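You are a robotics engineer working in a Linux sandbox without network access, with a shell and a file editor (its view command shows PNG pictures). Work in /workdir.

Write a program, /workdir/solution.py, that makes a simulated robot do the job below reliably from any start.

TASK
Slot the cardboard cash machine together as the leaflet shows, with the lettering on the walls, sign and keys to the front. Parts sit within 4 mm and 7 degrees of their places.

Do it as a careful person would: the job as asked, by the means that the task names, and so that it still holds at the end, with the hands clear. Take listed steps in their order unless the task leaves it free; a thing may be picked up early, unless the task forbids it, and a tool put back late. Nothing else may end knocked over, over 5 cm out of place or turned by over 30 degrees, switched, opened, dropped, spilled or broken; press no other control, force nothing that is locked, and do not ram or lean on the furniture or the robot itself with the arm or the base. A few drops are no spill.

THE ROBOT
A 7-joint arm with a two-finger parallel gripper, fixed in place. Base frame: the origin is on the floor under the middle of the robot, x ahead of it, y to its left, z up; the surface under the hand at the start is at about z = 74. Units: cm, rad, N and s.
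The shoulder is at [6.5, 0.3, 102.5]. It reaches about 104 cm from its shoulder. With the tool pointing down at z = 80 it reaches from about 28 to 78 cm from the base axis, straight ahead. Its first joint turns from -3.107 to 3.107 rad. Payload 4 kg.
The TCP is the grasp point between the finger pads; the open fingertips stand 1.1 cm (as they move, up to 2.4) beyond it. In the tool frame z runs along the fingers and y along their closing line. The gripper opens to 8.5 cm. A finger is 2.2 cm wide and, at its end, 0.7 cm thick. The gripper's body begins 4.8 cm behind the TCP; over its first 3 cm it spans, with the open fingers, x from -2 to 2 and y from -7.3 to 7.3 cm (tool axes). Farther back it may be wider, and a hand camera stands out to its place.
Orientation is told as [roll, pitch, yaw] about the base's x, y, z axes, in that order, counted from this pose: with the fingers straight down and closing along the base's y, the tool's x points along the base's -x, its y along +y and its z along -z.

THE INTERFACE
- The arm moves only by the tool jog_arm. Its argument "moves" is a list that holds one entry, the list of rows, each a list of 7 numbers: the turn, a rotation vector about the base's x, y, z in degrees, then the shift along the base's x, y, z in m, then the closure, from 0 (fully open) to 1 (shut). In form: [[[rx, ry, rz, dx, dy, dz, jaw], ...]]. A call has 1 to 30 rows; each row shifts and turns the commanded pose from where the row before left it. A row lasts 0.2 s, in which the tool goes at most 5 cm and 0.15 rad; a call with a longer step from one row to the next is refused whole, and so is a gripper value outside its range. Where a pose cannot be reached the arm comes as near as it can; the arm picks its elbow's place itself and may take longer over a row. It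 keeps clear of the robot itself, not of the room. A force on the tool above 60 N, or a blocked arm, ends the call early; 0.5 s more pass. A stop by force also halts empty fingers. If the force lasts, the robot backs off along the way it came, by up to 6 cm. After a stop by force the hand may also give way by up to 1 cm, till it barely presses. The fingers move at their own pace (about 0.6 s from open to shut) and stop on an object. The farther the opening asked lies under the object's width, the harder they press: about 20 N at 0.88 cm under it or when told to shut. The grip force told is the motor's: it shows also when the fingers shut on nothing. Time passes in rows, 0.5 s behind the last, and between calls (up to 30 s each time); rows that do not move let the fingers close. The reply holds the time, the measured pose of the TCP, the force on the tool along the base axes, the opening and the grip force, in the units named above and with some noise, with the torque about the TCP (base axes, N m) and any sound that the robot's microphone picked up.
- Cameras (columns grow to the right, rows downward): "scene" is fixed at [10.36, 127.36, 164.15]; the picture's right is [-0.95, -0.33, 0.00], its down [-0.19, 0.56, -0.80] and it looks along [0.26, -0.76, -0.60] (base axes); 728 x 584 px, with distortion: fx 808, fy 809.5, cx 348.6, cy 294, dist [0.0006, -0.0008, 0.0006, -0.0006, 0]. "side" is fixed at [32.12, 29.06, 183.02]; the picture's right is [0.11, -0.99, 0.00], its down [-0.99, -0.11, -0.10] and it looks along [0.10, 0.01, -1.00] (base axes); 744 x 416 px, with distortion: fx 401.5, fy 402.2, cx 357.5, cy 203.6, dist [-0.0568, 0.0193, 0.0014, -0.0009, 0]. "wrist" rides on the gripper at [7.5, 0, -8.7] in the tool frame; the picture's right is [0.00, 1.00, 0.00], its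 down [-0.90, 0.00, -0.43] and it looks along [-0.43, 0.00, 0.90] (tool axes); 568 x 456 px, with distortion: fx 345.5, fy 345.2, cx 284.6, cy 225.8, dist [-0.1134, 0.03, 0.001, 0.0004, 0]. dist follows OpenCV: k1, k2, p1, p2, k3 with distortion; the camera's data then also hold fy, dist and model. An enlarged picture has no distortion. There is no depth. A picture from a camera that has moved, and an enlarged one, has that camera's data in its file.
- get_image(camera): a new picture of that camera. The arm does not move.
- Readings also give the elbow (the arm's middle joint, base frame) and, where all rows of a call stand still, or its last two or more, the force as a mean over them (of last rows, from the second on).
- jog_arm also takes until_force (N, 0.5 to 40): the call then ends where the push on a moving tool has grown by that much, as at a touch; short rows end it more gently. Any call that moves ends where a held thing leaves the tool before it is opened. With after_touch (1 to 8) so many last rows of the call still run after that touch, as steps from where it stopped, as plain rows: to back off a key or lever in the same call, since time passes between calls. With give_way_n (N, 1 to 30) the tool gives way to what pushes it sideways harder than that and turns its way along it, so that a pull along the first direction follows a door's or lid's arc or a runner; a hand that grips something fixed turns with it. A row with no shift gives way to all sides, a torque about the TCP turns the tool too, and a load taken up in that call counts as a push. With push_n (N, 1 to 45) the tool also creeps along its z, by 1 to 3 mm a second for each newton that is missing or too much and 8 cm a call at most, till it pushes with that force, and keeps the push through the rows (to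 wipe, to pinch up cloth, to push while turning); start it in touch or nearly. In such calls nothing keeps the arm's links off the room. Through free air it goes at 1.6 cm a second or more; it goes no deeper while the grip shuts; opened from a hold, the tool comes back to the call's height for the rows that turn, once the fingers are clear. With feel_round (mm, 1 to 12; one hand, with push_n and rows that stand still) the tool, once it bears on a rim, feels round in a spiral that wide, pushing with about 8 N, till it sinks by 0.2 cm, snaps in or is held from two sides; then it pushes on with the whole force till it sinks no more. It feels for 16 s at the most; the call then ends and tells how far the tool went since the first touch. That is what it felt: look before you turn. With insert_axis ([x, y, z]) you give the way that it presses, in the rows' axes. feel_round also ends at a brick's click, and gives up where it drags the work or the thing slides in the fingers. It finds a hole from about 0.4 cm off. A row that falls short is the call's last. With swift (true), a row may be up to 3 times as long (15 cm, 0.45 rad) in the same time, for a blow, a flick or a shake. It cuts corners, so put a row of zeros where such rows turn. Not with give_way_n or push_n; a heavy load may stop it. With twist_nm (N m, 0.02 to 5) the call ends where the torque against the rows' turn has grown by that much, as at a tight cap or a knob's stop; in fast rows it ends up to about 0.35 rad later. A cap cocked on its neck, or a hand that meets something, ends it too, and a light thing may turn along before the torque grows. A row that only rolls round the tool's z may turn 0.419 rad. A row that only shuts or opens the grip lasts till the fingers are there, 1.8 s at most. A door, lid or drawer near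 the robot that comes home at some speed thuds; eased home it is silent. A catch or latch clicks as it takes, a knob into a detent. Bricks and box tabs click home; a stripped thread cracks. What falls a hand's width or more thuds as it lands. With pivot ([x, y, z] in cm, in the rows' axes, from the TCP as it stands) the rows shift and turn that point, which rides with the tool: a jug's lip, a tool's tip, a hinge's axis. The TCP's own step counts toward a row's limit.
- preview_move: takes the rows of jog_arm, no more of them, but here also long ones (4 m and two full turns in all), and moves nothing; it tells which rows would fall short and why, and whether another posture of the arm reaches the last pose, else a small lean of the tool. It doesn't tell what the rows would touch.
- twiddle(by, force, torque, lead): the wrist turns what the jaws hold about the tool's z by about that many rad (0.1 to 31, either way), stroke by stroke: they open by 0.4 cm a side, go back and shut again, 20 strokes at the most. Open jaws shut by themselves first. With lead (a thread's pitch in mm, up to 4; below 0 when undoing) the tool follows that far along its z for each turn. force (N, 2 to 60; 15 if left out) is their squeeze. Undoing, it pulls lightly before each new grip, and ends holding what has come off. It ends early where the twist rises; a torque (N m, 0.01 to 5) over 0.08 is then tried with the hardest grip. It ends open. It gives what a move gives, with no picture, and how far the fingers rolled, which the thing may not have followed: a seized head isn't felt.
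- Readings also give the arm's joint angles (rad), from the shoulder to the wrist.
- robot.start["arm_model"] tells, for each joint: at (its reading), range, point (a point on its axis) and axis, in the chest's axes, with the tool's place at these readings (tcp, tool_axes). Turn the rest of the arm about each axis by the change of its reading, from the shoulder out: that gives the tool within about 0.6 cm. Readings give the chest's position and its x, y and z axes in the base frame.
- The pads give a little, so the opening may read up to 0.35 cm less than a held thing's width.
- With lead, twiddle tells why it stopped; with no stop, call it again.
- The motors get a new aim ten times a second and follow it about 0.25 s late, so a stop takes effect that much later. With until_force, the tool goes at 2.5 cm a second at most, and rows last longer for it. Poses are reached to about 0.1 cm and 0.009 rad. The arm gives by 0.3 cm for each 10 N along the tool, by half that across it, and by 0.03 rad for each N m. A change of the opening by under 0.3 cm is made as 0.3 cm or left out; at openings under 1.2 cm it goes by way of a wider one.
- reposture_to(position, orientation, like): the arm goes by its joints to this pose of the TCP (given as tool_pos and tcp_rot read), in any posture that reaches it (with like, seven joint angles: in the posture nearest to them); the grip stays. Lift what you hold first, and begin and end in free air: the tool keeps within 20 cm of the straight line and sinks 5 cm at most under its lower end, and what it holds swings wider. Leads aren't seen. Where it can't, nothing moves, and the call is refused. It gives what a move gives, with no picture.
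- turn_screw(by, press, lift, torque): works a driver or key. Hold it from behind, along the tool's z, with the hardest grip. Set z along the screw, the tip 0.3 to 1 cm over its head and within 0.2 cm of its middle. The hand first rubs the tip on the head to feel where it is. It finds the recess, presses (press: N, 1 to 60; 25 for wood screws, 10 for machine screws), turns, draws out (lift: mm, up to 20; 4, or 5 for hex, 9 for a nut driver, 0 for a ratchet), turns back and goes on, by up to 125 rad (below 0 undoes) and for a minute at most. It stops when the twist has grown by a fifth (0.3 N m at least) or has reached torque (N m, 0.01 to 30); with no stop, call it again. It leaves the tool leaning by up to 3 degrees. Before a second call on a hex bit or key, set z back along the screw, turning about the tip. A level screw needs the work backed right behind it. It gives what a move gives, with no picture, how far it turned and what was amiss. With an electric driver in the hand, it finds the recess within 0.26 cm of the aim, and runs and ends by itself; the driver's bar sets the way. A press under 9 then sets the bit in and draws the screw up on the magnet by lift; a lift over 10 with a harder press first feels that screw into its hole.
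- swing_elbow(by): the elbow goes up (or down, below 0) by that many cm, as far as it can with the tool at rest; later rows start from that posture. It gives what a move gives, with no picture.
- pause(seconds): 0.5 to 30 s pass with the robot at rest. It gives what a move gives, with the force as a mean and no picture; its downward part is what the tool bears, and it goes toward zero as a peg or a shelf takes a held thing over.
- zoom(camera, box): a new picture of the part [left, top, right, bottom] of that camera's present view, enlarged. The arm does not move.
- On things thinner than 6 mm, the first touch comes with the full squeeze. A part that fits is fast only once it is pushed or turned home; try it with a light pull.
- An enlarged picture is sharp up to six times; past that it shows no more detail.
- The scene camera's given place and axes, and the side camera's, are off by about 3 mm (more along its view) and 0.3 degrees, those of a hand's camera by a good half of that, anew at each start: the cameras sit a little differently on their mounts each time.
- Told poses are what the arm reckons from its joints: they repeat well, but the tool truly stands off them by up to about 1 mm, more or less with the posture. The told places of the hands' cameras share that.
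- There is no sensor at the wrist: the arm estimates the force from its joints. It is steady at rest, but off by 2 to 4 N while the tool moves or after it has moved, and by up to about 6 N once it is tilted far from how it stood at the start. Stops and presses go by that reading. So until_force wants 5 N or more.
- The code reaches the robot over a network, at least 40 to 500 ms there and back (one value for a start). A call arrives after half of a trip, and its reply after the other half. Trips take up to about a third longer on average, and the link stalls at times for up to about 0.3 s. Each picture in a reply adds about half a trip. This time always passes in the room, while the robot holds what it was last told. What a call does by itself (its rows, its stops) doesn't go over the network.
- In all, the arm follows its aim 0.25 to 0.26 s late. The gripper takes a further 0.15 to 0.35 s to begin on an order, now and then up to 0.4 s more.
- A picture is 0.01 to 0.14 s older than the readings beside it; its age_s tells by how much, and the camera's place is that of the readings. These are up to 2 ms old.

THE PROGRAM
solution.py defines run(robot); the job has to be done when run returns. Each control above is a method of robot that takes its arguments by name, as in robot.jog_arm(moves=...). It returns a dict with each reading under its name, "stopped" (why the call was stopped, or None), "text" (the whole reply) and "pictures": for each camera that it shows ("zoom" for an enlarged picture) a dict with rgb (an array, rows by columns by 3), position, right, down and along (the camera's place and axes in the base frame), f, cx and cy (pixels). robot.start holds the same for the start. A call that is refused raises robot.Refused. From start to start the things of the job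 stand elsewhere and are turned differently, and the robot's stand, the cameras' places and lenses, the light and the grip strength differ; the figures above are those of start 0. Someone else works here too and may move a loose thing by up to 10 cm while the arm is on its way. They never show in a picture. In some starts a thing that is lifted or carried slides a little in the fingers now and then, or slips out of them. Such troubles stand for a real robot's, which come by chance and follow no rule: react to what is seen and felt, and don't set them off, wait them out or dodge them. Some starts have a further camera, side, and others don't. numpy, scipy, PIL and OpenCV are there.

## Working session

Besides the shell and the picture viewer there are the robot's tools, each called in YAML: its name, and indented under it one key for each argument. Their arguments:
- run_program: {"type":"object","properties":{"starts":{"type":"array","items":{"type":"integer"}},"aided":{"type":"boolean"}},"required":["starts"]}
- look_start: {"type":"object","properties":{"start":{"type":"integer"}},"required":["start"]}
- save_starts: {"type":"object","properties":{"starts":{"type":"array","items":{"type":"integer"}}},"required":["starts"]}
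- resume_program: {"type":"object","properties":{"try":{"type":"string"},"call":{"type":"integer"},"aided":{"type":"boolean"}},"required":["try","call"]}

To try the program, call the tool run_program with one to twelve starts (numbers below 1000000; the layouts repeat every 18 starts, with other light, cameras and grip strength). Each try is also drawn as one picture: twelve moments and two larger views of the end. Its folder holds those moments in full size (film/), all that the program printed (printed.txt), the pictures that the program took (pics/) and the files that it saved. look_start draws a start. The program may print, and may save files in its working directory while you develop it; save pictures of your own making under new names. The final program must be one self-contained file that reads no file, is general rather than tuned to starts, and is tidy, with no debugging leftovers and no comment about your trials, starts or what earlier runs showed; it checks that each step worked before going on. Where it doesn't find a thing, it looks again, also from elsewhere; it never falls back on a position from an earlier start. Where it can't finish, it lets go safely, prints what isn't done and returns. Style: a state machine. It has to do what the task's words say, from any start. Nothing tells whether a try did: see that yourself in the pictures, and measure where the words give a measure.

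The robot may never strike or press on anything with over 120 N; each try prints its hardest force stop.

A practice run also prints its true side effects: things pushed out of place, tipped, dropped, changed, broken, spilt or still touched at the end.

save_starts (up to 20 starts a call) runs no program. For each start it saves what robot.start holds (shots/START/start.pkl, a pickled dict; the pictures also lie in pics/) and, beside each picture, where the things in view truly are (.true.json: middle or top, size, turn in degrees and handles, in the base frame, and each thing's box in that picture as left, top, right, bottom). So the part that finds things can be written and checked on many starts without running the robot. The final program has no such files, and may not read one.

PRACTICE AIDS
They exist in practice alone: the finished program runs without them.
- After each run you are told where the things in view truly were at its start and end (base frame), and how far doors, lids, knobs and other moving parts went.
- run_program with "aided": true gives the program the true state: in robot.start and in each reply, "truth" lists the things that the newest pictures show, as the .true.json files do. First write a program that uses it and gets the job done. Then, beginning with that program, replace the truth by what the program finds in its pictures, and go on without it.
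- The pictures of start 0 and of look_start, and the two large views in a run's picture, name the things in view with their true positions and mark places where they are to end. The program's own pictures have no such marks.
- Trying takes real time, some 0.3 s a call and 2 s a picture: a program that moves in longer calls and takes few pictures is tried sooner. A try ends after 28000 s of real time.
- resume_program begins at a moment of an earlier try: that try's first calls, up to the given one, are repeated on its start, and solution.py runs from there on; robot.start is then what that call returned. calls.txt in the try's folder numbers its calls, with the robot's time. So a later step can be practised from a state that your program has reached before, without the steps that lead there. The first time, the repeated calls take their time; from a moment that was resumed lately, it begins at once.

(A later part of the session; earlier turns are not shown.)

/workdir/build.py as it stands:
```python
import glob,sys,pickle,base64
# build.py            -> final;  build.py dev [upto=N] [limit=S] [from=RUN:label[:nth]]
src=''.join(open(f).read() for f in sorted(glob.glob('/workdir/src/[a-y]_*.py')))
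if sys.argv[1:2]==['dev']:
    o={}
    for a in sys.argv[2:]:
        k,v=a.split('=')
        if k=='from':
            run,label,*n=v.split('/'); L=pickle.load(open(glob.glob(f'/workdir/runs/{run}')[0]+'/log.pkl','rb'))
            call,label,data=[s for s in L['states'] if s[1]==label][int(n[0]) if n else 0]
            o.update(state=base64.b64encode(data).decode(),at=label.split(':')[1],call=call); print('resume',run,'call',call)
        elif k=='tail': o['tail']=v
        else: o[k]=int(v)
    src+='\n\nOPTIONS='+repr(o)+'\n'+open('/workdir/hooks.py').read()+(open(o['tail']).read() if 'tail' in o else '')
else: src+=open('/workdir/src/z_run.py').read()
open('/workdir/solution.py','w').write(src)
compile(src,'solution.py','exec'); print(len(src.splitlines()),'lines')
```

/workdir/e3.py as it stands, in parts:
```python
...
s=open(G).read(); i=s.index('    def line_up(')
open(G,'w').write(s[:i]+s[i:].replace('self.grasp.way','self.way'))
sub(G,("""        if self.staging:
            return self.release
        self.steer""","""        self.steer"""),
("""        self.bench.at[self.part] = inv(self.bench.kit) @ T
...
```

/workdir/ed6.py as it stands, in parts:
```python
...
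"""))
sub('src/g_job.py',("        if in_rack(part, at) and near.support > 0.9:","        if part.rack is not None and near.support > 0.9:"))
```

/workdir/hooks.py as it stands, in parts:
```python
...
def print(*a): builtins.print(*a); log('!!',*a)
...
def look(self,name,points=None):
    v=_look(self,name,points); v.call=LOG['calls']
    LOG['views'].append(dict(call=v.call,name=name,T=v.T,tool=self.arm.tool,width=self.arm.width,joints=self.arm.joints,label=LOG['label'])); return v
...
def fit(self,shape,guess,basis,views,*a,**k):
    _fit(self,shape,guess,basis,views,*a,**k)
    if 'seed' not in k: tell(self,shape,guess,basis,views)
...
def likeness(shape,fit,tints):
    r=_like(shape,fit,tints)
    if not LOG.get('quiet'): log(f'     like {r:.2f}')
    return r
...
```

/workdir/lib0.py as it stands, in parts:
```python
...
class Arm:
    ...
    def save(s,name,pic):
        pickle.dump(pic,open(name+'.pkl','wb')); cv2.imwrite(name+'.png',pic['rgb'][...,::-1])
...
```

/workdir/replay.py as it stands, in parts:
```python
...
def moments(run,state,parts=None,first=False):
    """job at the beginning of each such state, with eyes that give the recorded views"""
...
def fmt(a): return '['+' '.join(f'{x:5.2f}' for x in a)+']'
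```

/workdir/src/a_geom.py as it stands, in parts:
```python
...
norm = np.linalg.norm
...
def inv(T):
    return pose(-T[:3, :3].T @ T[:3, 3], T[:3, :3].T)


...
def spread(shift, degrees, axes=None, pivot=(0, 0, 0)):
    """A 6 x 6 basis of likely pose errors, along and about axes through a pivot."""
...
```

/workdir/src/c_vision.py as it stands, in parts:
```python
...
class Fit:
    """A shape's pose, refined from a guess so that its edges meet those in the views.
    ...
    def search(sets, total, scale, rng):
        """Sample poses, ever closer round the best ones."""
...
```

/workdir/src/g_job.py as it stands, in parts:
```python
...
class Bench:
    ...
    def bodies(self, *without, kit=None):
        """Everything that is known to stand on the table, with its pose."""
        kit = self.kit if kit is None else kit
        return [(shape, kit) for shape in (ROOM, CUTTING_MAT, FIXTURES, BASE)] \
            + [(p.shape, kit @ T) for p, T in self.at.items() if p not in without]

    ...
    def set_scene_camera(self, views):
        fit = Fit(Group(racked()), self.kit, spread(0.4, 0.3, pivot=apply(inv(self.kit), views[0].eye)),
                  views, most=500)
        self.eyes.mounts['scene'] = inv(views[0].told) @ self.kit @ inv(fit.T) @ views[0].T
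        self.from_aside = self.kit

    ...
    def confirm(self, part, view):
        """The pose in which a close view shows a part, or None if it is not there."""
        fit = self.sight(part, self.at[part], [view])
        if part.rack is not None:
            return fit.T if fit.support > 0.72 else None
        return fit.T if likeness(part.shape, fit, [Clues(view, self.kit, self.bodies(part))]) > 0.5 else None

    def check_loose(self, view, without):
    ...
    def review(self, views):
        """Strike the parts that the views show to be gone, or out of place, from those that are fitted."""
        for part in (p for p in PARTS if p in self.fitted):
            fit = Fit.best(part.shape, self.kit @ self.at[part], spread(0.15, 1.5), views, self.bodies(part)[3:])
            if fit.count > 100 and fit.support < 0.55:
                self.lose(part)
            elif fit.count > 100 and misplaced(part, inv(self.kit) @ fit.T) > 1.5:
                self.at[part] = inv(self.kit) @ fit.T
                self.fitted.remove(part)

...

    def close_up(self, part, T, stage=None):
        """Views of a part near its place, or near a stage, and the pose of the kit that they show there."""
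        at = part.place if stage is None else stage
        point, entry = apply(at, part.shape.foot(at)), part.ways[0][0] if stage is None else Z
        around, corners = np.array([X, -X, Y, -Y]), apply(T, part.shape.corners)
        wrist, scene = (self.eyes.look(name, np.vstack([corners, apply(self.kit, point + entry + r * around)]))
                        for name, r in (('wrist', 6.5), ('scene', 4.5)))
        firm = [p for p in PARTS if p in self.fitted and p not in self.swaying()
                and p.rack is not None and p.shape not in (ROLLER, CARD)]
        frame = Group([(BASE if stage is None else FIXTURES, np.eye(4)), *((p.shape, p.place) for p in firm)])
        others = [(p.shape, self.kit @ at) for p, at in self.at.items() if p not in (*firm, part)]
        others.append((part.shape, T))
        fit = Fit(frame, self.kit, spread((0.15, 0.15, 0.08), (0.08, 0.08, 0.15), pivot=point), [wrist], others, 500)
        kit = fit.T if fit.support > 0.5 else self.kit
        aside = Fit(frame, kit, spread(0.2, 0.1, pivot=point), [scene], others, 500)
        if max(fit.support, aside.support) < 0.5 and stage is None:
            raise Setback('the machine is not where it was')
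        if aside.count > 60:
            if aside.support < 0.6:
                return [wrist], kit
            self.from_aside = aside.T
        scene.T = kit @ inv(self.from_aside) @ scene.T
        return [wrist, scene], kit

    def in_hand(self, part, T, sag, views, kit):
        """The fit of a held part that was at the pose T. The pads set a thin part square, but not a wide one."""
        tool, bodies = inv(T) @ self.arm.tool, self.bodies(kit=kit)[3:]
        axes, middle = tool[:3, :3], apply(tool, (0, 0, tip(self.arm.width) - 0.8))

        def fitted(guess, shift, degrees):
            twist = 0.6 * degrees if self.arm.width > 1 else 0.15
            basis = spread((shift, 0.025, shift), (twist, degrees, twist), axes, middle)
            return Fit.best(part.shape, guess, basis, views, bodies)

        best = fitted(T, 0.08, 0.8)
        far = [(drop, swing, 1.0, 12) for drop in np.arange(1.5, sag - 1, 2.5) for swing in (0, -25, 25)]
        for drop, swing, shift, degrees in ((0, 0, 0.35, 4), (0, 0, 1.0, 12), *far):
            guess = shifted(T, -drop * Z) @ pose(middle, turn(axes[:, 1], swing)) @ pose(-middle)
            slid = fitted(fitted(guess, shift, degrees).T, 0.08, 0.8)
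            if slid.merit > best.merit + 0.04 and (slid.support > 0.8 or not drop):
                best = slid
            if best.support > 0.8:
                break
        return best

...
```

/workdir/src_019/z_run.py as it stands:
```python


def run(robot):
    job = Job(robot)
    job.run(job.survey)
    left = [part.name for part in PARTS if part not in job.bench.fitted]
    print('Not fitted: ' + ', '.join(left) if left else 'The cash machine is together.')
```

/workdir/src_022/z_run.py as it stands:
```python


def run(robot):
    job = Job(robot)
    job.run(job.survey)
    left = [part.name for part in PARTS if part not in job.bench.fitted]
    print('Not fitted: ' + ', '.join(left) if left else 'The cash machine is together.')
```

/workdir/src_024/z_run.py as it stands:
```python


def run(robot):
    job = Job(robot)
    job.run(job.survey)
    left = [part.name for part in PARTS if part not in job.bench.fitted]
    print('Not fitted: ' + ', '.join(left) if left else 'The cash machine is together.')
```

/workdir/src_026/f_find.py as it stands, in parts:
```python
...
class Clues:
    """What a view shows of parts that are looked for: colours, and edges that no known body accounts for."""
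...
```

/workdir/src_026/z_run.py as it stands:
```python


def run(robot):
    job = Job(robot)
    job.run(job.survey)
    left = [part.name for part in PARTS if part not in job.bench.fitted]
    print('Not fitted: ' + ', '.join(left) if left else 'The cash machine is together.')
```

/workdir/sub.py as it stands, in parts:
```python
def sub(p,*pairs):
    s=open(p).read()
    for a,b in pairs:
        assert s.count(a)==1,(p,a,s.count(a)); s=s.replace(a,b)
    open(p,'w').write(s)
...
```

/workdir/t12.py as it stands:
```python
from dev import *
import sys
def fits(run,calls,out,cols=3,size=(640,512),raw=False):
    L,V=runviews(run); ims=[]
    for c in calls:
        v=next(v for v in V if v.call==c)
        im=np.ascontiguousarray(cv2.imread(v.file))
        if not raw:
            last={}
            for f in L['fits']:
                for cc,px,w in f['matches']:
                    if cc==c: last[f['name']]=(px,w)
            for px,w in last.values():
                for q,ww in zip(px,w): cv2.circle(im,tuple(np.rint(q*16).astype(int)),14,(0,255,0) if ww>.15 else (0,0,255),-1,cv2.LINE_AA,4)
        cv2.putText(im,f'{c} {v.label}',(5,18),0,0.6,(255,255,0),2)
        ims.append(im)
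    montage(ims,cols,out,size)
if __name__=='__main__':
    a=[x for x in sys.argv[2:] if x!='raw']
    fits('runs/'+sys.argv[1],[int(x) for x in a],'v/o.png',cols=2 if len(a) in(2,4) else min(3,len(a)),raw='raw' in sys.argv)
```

View /workdir/v/o.png

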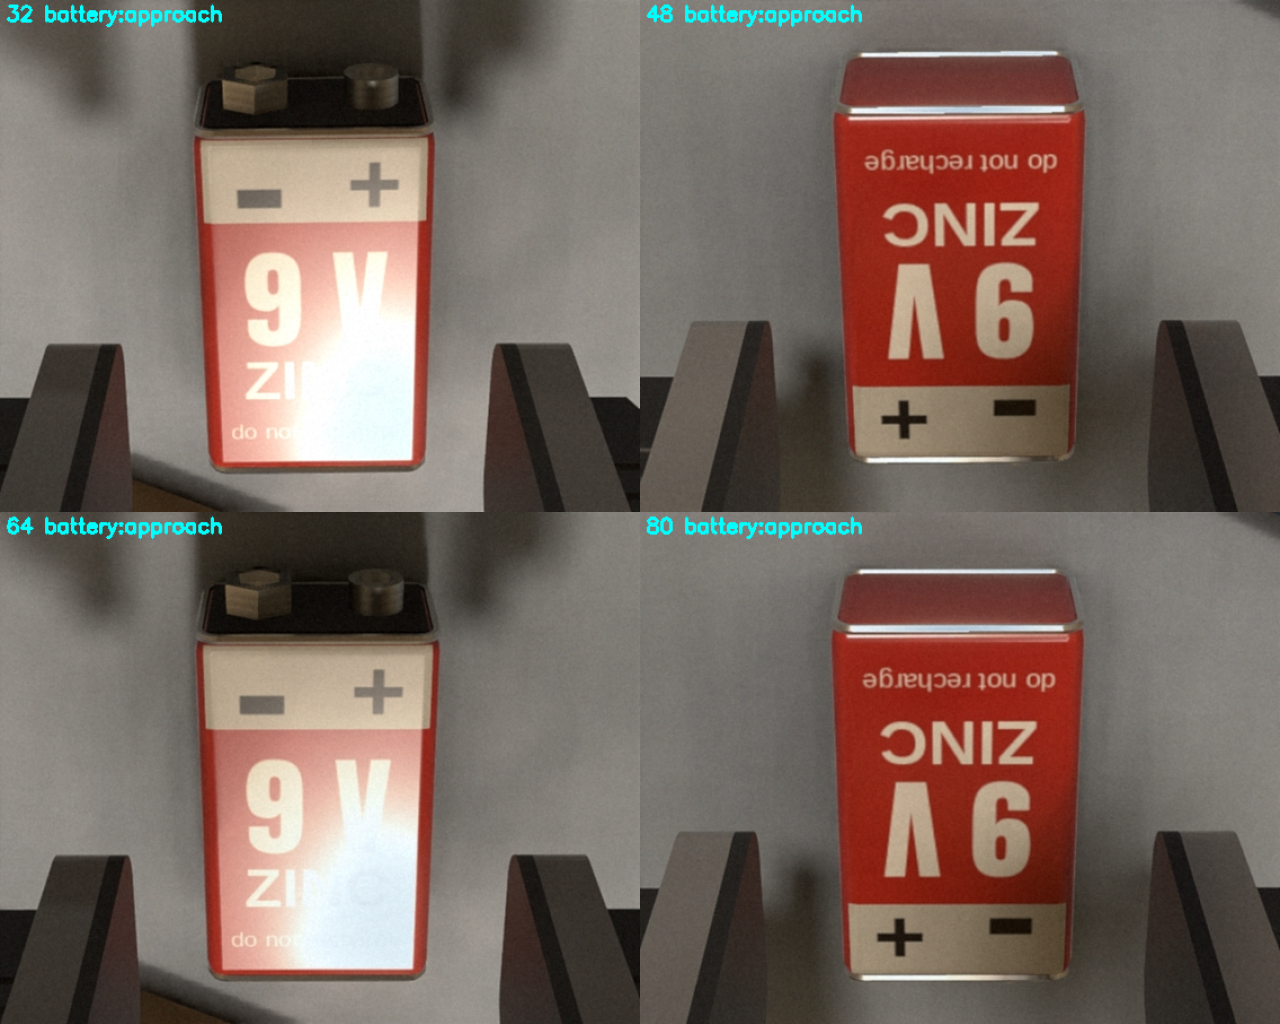

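```bash
cd /workdir && cat > t56.py <<'EOF'
import glob,re,collections
rows=[]
for d in sorted(glob.glob('runs/01[4-9]*')+glob.glob('runs/02*')+glob.glob('runs/03*')):
    try: L=open(d+'/dev.txt').read().splitlines()
    except Exception: continue
    for i,l in enumerate(L):
        if l.startswith('     like') :
            lab=next(x for x in L[i::-1] if x.startswith('=='))
            if ':approach' not in lab: continue
            fits=[x for x in L[i-3:i] if ' fit ' in x]
            sm=[re.search(r'\[(\d+)\] .*\] (\d\.\d\d)/(\d\.\d\d) (\d+)',x).groups() for x in (fits[0],fits[-1])]
            best=max(sm,key=lambda s:float(s[2]))
            rows.append((d[5:],lab.split(':')[0][3:],best[0],float(best[1]),float(best[2]),int(best[3]),float(l.split()[1])))
for r in rows:
    if r[6]<0.72: print(*r)
import numpy as np
for n in sorted({r[1] for r in rows}):
    a=np.array([r[3:] for r in rows if r[1]==n and r[6]>=.72]); print(n,len(a),'support',np.percentile(a[:,0],(0,10,50)),'merit',np.percentile(a[:,1],(0,10,50)))
EOF
python t56.py
```

```text
014_start0 right bearer 183 0.9 0.56 161 0.69
014_start0 left bearer 213 0.95 0.6 150 0.54
014_start0 card 542 0.83 0.46 158 0.24
014_start0 card 564 0.9 0.71 176 0.16
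014_start0 card 586 0.99 0.71 139 0.17
014_start0 sign 671 0.94 0.72 99 0.2
014_start0 sign 692 0.98 0.69 87 0.5
014_start0 sign 696 0.94 0.67 99 0.3
014_start3 right bearer 209 0.97 0.73 194 0.7
014_start3 left bearer 254 0.95 0.58 148 0.61
014_start3 right side wall 354 0.96 0.67 214 0.7
014_start5 right bearer 156 0.94 0.68 161 0.71
014_start5 left bearer 176 0.95 0.65 150 0.46
014_start9 left bearer 346 0.94 0.7 148 0.55
015_start14 receipt roll 99 0.93 0.69 107 0.58
015_start14 receipt roll 132 0.48 0.23 130 0.0
015_start14 receipt roll 145 0.43 0.28 99 0.0
015_start14 receipt roll 158 0.36 0.18 89 0.0
016_start14 card sleeve 116 0.76 0.56 148 0.01
016_start14 card sleeve 129 0.62 0.46 182 0.29
016_start14 card sleeve 142 0.75 0.58 223 0.4
016_start14 card sleeve 155 0.7 0.49 223 0.02
017_start24 receipt roll 71 0.3 0.12 133 0.0
017_start24 receipt roll 72 1.0 0.76 120 0.25
017_start25 receipt roll 91 0.05 0.03 78 0.02
017_start28 battery 31 0.97 0.72 62 0.7
017_start31 motor 55 0.96 0.67 120 0.49
017_start31 motor 55 1.0 0.77 120 0.51
017_start31 receipt roll 75 0.99 0.76 120 0.58
017_start31 receipt roll 96 0.07 0.03 130 0.01
017_start31 receipt roll 97 0.99 0.76 120 0.54
017_start31 receipt roll 109 0.2 0.09 131 0.0
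017_start31 receipt roll 110 0.99 0.76 120 0.55
017_start31 receipt roll 122 0.34 0.19 91 0.0
017_start31 receipt roll 135 0.05 0.04 129 0.02
017_start31 receipt roll 136 1.0 0.77 120 0.35
017_start31 card sleeve 148 1.0 0.73 120 0.65
018_start14 card sleeve 125 0.97 0.68 141 0.51
018_start31 motor 54 1.0 0.77 120 0.39
018_start31 motor 80 0.93 0.65 120 0.71
018_start31 motor 80 1.0 0.77 120 0.37
018_start31 motor 106 1.0 0.77 120 0.37
018_start31 motor 132 0.96 0.67 140 0.71
018_start31 motor 133 1.0 0.77 120 0.53
018_start31 receipt roll 154 0.98 0.71 120 0.58
018_start31 receipt roll 202 1.0 0.77 120 0.25
018_start31 receipt roll 228 1.0 0.77 120 0.15
019_start31 motor 138 0.91 0.58 70 0.58
019_start44 motor 51 0.5 0.28 162 0.0
024_start14 card sleeve 134 0.91 0.69 141 0.5
024_start14 card sleeve 160 0.98 0.68 141 0.51
024_start14 battery 367 0.66 0.48 113 0.63
024_start14 battery 483 0.28 0.14 143 0.0
026_start53 card sleeve 128 0.99 0.74 155 0.46
026_start53 card sleeve 154 0.98 0.69 171 0.45
026_start64 battery 32 0.92 0.62 65 0.71
027_start73 battery 32 0.96 0.64 134 0.1
027_start73 battery 48 0.91 0.6 139 0.47
027_start73 battery 64 0.94 0.63 136 0.0
027_start73 battery 80 0.93 0.62 139 0.52
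back roller 31 support [0.93 0.95 0.99] merit [0.57 0.61 0.73]
back wall 18 support [0.97  0.97  0.995] merit [0.71  0.72  0.745]
battery 121 support [0.89 0.92 0.98] merit [0.55 0.61 0.72]
card 21 support [0.89 0.98 0.99] merit [0.69 0.71 0.76]
card sleeve 92 support [0.91 0.96 0.99] merit [0.58  0.67  0.735]
deck 14 support [0.89  0.932 0.985] merit [0.65  0.663 0.75 ]
front roller 34 support [0.94  0.973 0.99 ] merit [0.59  0.668 0.76 ]
front wall 21 support [0.97 0.98 1.  ] merit [0.71 0.72 0.76]
key block 37 support [0.72 1.   1.  ] merit [0.47 0.7  0.75]
left bearer 20 support [0.97 0.99 1.  ] merit [0.68  0.729 0.75 ]
left side wall 16 support [0.95  0.965 0.99 ] merit [0.67 0.69 0.74]
money 56 support [0.98 0.99 1.  ] merit [0.65  0.685 0.74 ]
motor 130 support [0.77 0.85 0.98] merit [0.51 0.55 0.71]
receipt roll 104 support [0.89  0.973 0.995] merit [0.5   0.686 0.75 ]
right bearer 29 support [0.93 0.97 0.99] merit [0.62  0.726 0.78 ]
right side wall 16 support [0.96 0.97 0.98] merit [0.64  0.665 0.725]
roof 1 support [1. 1. 1.] merit [0.79 0.79 0.79]
screen 19 support [0.97  0.978 0.99 ] merit [0.69 0.7  0.74]Traceback (most recent call last):
  File "/workdir/t56.py", line 18, in <module>
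    a=np.array([r[3:] for r in rows if r[1]==n and r[6]>=.72]); print(n,len(a),'support',np.percentile(a[:,0],(0,10,50)),'merit',np.percentile(a[:,1],(0,10,50)))
                                                                                                       ~^^^^^
IndexError: too many indices for array: array is 1-dimensional, but 2 were indexed
```

```bash
cd /workdir && grep -E 'find card|like|sleeve:approach' runs/026_start53/dev.txt | sed -n 1,40p | cut -c1-170 | grep -A1 -E 'sleeve' | grep -v '^--' | head -24; python t12.py 026_start53 128 154 raw; cp v/o.png v/o1.png;  python t12.py 024_start14 134 160 raw; python - <<'EOF'
from PIL import Image
a,b=Image.open('/workdir/v/o1.png'),Image.open('/workdir/v/o.png'); c=Image.new('RGB',(a.width,a.height*2)); c.paste(a,(0,0)); c.paste(b,(0,a.height)); c.resize((c.width*2//3,c.height*2//3)).save('/workdir/v/o.png')
EOF
```

```text
     find card sleeve 7 [ -12.87  -26.63    0.90   -0.00   -0.00 -103.21] [(1.01, -12.9, -26.6, 0.9), (1.01, -12.9, -26.6, 0.9), (1.0, -12.9, -26.6, 0.9)] 7s
     like 0.87
== card sleeve:approach call 125 real 499
     like 0.46
     find card sleeve 5 [ -12.86  -26.64    0.90   -0.00   -0.00 -103.14] [(1.01, -12.9, -26.6, 0.8)] 5s
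== card sleeve:approach call 151 real 568
     like 0.45
     find card sleeve 5 [-12.82 -26.64   0.90   0.00   0.00  76.89] [(1.01, -12.8, -26.6, 0.8), (1.01, -12.8, -26.6, 0.8), (1.0, -12.8, -26.6, 0.9)] 29s
== card sleeve:approach call 178 real 679
     like 0.89
```

View /workdir/v/o.png

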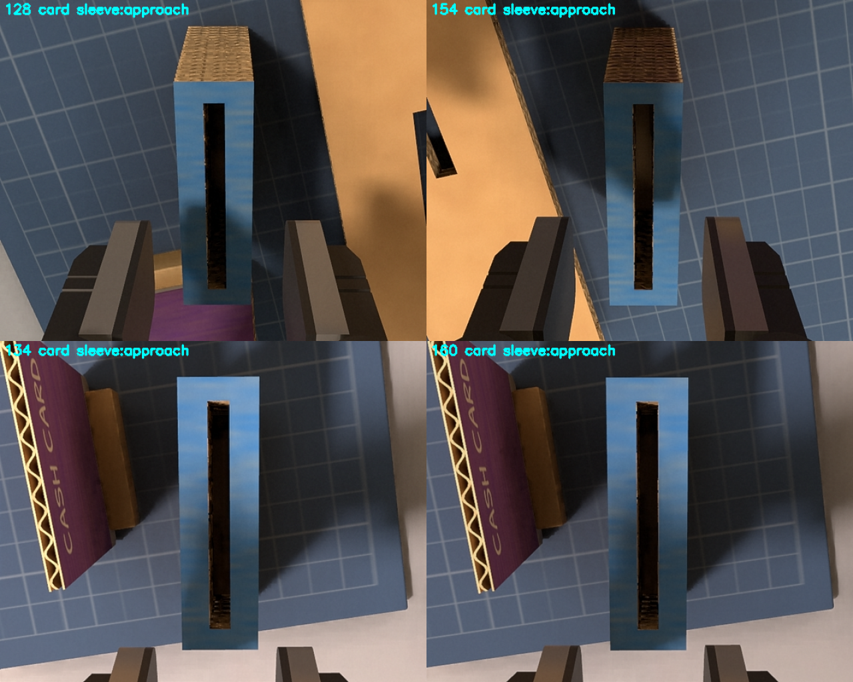

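```bash
cd /workdir && python - <<'EOF'
from sub import sub
sub('src/g_job.py',
('''        """The pose in which a close view shows a part, or None if it is not there."""
''','''        """The pose in which a close view shows a part, or None if it is not there.

        Glare and the hand's shadow spoil the colours, so clear edges count for more, above all at a second look.
        """
'''),
('''        return fit.T if likeness(part.shape, fit, [Clues(view, self.kit, self.bodies(part))]) > 0.5 else None
''','''        least = 0.5 if fit.support < 0.88 else 0.0 if self.doubted[part] else 0.3
        return fit.T if likeness(part.shape, fit, [Clues(view, self.kit, self.bodies(part))]) >= least else None
'''))
EOF
./seg.sh 027_start74 'right side wall:approach' 'left side wall:plan' 90 | grep -E 'fit|==|jog.*off|choose|seated' | cut -c1-150
```

```text
== right side wall:approach call 221
 fit SIDE [224] [-0.02 -0.01 0.09 0.10 -0.07 0.11] 0.98/0.65 215
== right side wall:grip call 225
 230 jog 2 t 404.3 off [-11.98 42.57 1.24] rot [ 0.29 -0.07 0.13] F [-0.3, -1.3, -0.5] w 0.6 37.8 3s 
== right side wall:carry call 230
 232 jog 20 t 409.8 off [ 0.03 -0.19 12.85] rot [-0.26 0.22 0.05] F [-0.8, 0.6, 2.7] w 0.6 37.9
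 233 jog 21 un=8 t 414.9 off [0.05 0.07 2.35] rot [-0.09 -0.07 0.09] F [0.0, -1.1, 2.0] w 0.6 37.9 7s 
== right side wall:align call 233
 fit group [234] [ 0.08 0.10 -0.05 -0.01 0.02 -0.11] 0.97/0.62 500
 fit group [235] [ 0.01 0.12 -0.12 -0.16 0.00 -0.00] 0.86/0.57 305
 fit SIDE [234, 235] [-0.05 -0.03 0.16 -0.00 0.13 -0.04] 0.88/0.55 357
 fit SIDE [234, 235] [-0.14 0.04 0.33 -0.13 0.05 0.20] 0.93/0.59 347
 fit SIDE [234, 235] [-0.00 0.00 -0.01 -0.00 0.03 -0.00] 0.94/0.58 347
== right side wall:insert call 235
 236 jog 3 un=8 t 419.3 off [-0.04 -0.06 1.56] rot [-0.15 0.19 0.17] F [-0.4, 1.1, 2.3] w 0.6 37.9 5s 
 237 jog 13 un=6 t 421.2 off [-0.01 0.06 1.39] rot [-0.15 0.19 0.17] F [0.5, 0.3, 1.6] w 0.6 37.7 5s STOP
 238 jog 15 t 425.1 off [0.07 0.07 1.37] rot [ 0.13 -0.04 -0.05] F [-1.4, -2.1, 7.9] w 0.6 38.1
 239 jog 12 un=8 t 426.9 off [0.01 0.07 1.40] rot [0.02 0.07 0.04] F [0.6, 0.3, 0.8] w 0.6 37.7 6s STOP
 240 jog 17 un=6 t 429.2 off [ 0.02 -0.10 1.26] rot [ 0.19 -0.04 0.08] F [-0.3, 0.2, 3.3] w 0.6 37.8 6s STOP
 241 jog 15 t 433.1 off [ 0.02 -0.14 0.83] rot [-0.15 0.36 0.06] F [1.2, 0.6, 1.9] w 0.6 37.9
 242 jog 8 un=8 t 435.4 off [ 0.02 -0.10 0.27] rot [-0.03 0.07 0.20] F [0.1, -1.1, 3.2] w 0.6 38.0 7s STOP
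 243 jog 4 un=8 t 437.3 off [-0.01 -0.11 0.27] rot [-0.03 0.07 0.09] F [-1.0, -0.8, 2.6] w 0.6 37.8 6s STOP
== right side wall:release call 243
 244 jog 1 t 438.8 off [-0.01 -0.11 0.27] rot [-0.03 0.07 0.09] F [-0.4, -0.7, 1.4] w 1.68 0.1 4s 
== right side wall:verify call 245
 fit group [246] [ 0.08 0.11 0.01 0.01 0.06 -0.08] 0.97/0.58 500
 fit group [247] [-0.02 0.13 -0.13 -0.09 -0.01 0.04] 0.86/0.56 302
 fit SIDE [246, 247] [-0.08 0.05 0.07 -0.14 -0.28 0.04] 0.94/0.60 463
== right side wall:recover call 247
== right side wall:choose call 248 mem 332
== right side wall:plan call 248
== right side wall:inspect call 248
 fit BATTERY [251, 254, 257, 258] [-0.03 -0.04 -0.14 0.09 0.64 0.65] 0.97/0.66 355
 fit MOTOR [251, 254, 257, 258] [ 0.01 0.08 0.01 -1.91 1.58 -0.62] 0.98/0.62 437
 fit ROLL [251, 254, 257, 258] [-0.10 -0.01 0.20 -0.13 0.35 0.79] 0.97/0.71 392
 fit SLEEVE [251, 254, 257, 258] [ 0.01 0.02 -0.10 0.11 0.44 -0.14] 0.97/0.68 736
 fit BEARER [251, 254, 257, 258] [ 0.13 0.13 -0.03 -0.98 -0.30 0.49] 0.97/0.67 653
 fit BEARER [251, 254, 257, 258] [ 0.08 0.09 -0.01 1.52 0.27 0.32] 0.97/0.66 737
 fit ROLLER [251, 254, 257, 258] [0.06 0.19 0.13 0.19 0.16 0.13] 0.93/0.53 225
 fit ROLLER [251, 254, 257, 258] [ 0.10 0.17 0.04 0.08 -0.04 -0.27] 0.94/0.54 238
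 fit MONEY [251, 254, 257, 258] [ 0.12 0.05 0.07 -0.05 -0.17 0.14] 1.00/0.75 696
== right side wall:choose call 258 mem 332
== right side wall:plan call 258
 choose_grasp c1.40 w0.6 o1.6 r1.7 tcp[0.67 0.00 0.96] z[ 0.26 0.00 -0.97] cam[0.97 0.00 0.26] 0s
== right side wall:approach call 258
 fit SIDE [261] [ 0.21 0.13 -0.10 0.92 -0.09 0.59] 0.96/0.59 217
== right side wall:grip call 262
== right side wall:align call 266
 fit group [267] [ 0.08 0.10 0.01 -0.06 0.05 -0.10] 0.96/0.62 407
 fit group [268] [-0.01 0.13 -0.13 -0.12 0.01 0.03] 0.84/0.56 307
 fit SIDE [267, 268] [-0.12 0.01 0.16 -0.26 0.31 0.07] 0.91/0.59 347
 fit SIDE [267, 268] [-0.13 0.01 0.17 -0.22 0.36 0.08] 0.92/0.60 347
 fit SIDE [267, 268] [ 0.00 -0.01 -0.00 -0.07 -0.00 -0.02] 0.93/0.59 347
== right side wall:insert call 268
 269 jog 2 un=8 t 483.2 off [-0.09 -0.03 0.43] rot [-0.02 0.24 0.26] F [-2.7, -1.7, 3.1] w 0.6 38.1 10s 
 270 jog 5 un=6 t 484.8 off [-0.09 -0.04 0.40] rot [-0.13 0.36 0.34] F [-3.1, -1.7, 2.1] w 0.6 37.5 5s STOP
 271 jog 5 un=8 t 486.5 off [-0.08 -0.04 0.40] rot [-0.13 0.36 0.34] F [-3.4, -2.3, 3.1] w 0.6 37.8 6s STOP
== right side wall:release call 271
 272 jog 1 t 487.9 off [0.10 0.04 0.37] rot [ 0.03 -0.16 0.33] F [0.1, -1.2, 2.9] w 1.68 0.1 4s 
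== right side wall:verify call 273
 fit group [274] [ 0.08 0.11 0.02 -0.03 0.05 -0.07] 0.96/0.58 500
 fit group [275] [-0.01 0.01 0.00 0.05 0.08 0.03] 0.92/0.56 310
 fit SIDE [274, 275] [ 0.07 -0.07 -0.37 0.09 -0.53 -0.26] 0.97/0.64 466
 seated right side wall [ 0.03 -0.09 0.02 -0.07 -0.17 0.05]
== right side wall:choose call 275 mem 332
== left side wall:plan call 275
```

```bash
cd /workdir && cat > t57.py <<'EOF'
from replay import *
import inspect,textwrap
src=open('src/g_job.py').read()
body=textwrap.dedent(src[src.index('    def close_up'):src.index('    def in_hand')])
def variant(*subs):
    b=body
    for a,c in subs:
        assert a in b,a
        b=b.replace(a,c)
    ns={}; exec(b,globals(),ns); return ns['close_up']
V={'old':variant(),'best':variant(('aside = Fit(','aside = Fit.best('),('fit = Fit(','fit = Fit.best('))}
res={k:[] for k in V}; names=[]
for run in sys.argv[2:]:
    for j in moments(run,'verify'):
        if len(j.views)<2: continue
        part=j.part; line=[]
        if not any(n in part.name for n in sys.argv[1].split(',')): continue
        T0=[v.T.copy() for v in j.views]; fa=j.bench.from_aside
        for k,f in V.items():
            for v,T in zip(j.views,T0): v.T=T.copy()
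            j.bench.from_aside=fa
            T=j.bench.kit@j.bench.at[part]; t=time.time()
            views,kit=f(j.bench,part,T); t=time.time()-t
            fit=Fit.best(part.shape,T,spread(0.15,1.5),views,j.bench.bodies(part,kit=kit)[3:])
            e=(inv(kit)@fit.T-part.place)[:3,3]; res[k].append(e); line.append(f'{fmt(e)} {fit.merit:.2f} {t:.1f}s')
        names.append(part.name)
        if norm(res['old'][-1]-res['best'][-1])>.05: print(run[4:],part.name[:12].ljust(12),*line,flush=True)
for k,v in res.items(): print(k,len(v),'rms',np.sqrt((np.array(v)**2).mean(0)))
EOF
(OMP_NUM_THREADS=1 timeout 560 python t57.py wall,bearer,roof,deck,screen,sign,sleeve 027_start72 027_start73 027_start74 027_start76 > /tmp/a.txt 2>&1 &  OMP_NUM_THREADS=1 timeout 560 python t57.py wall,bearer,roof,deck,screen,sign,sleeve 027_start77 027_start81 027_start83 027_start87 > /tmp/b.txt 2>&1; wait); cat /tmp/a.txt /tmp/b.txt
```

```text
start72 right side w [-0.17 -0.36  0.22] 0.55 0.1s [-0.12 -0.42  0.20] 0.55 1.1s
start72 back wall    [-0.01 -0.10  0.09] 0.71 0.2s [-0.07 -0.11  0.09] 0.71 1.3s
start72 sign         [ 0.02 -0.00 -0.15] 0.67 0.1s [-0.02  0.04 -0.10] 0.68 1.2s
start73 card sleeve  [-0.08 -0.03  0.11] 0.58 0.1s [-0.04 -0.03 -0.01] 0.60 0.6s
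start73 right side w [-0.02  0.02 -0.04] 0.59 0.1s [ 0.00  0.01  0.01] 0.59 0.9s
start73 back wall    [-0.13  0.01  0.02] 0.69 0.1s [-0.13  0.06  0.04] 0.70 1.2s
start74 right side w [-0.10 -0.06  0.28] 0.60 0.1s [-0.02 -0.07  0.03] 0.63 0.9s
start74 right side w [ 0.03 -0.09  0.02] 0.64 0.1s [-0.11 -0.04  0.34] 0.61 1.0s
start76 back wall    [-0.17 -0.09  0.06] 0.68 0.1s [-0.11 -0.08  0.07] 0.67 1.1s
start76 roof         [ 0.01 -0.03  0.00] 0.75 0.1s [-0.01 -0.06  0.04] 0.75 1.2s
start76 sign         [-0.01  0.01 -0.06] 0.64 0.1s [-0.00  0.11  0.01] 0.63 0.9s
old 46 rms [0.068 0.077 0.089]
best 46 rms [0.063 0.085 0.09 ]
start77 back wall    [ 0.12 -0.15 -0.08] 0.65 0.2s [ 0.01 -0.08 -0.03] 0.65 1.2s
start81 back wall    [ 0.01 -0.11 -0.05] 0.61 0.2s [-0.08 -0.06 -0.04] 0.60 1.3s
start81 screen       [ 0.02  0.02 -0.05] 0.66 0.2s [ 0.00  0.02  0.01] 0.65 1.3s
start81 sign         [-0.03  0.00 -0.01] 0.70 0.1s [-0.03  0.01 -0.13] 0.70 0.9s
start87 sign         [ 0.01 -0.18  0.01] 0.63 0.1s [-0.05 -0.06  0.09] 0.65 1.0s
old 45 rms [0.051 0.079 0.064]
best 45 rms [0.051 0.071 0.068]
```

```bash
cd /workdir && python build.py dev limit=4200 patience=8
```

```text
2460 lines
```

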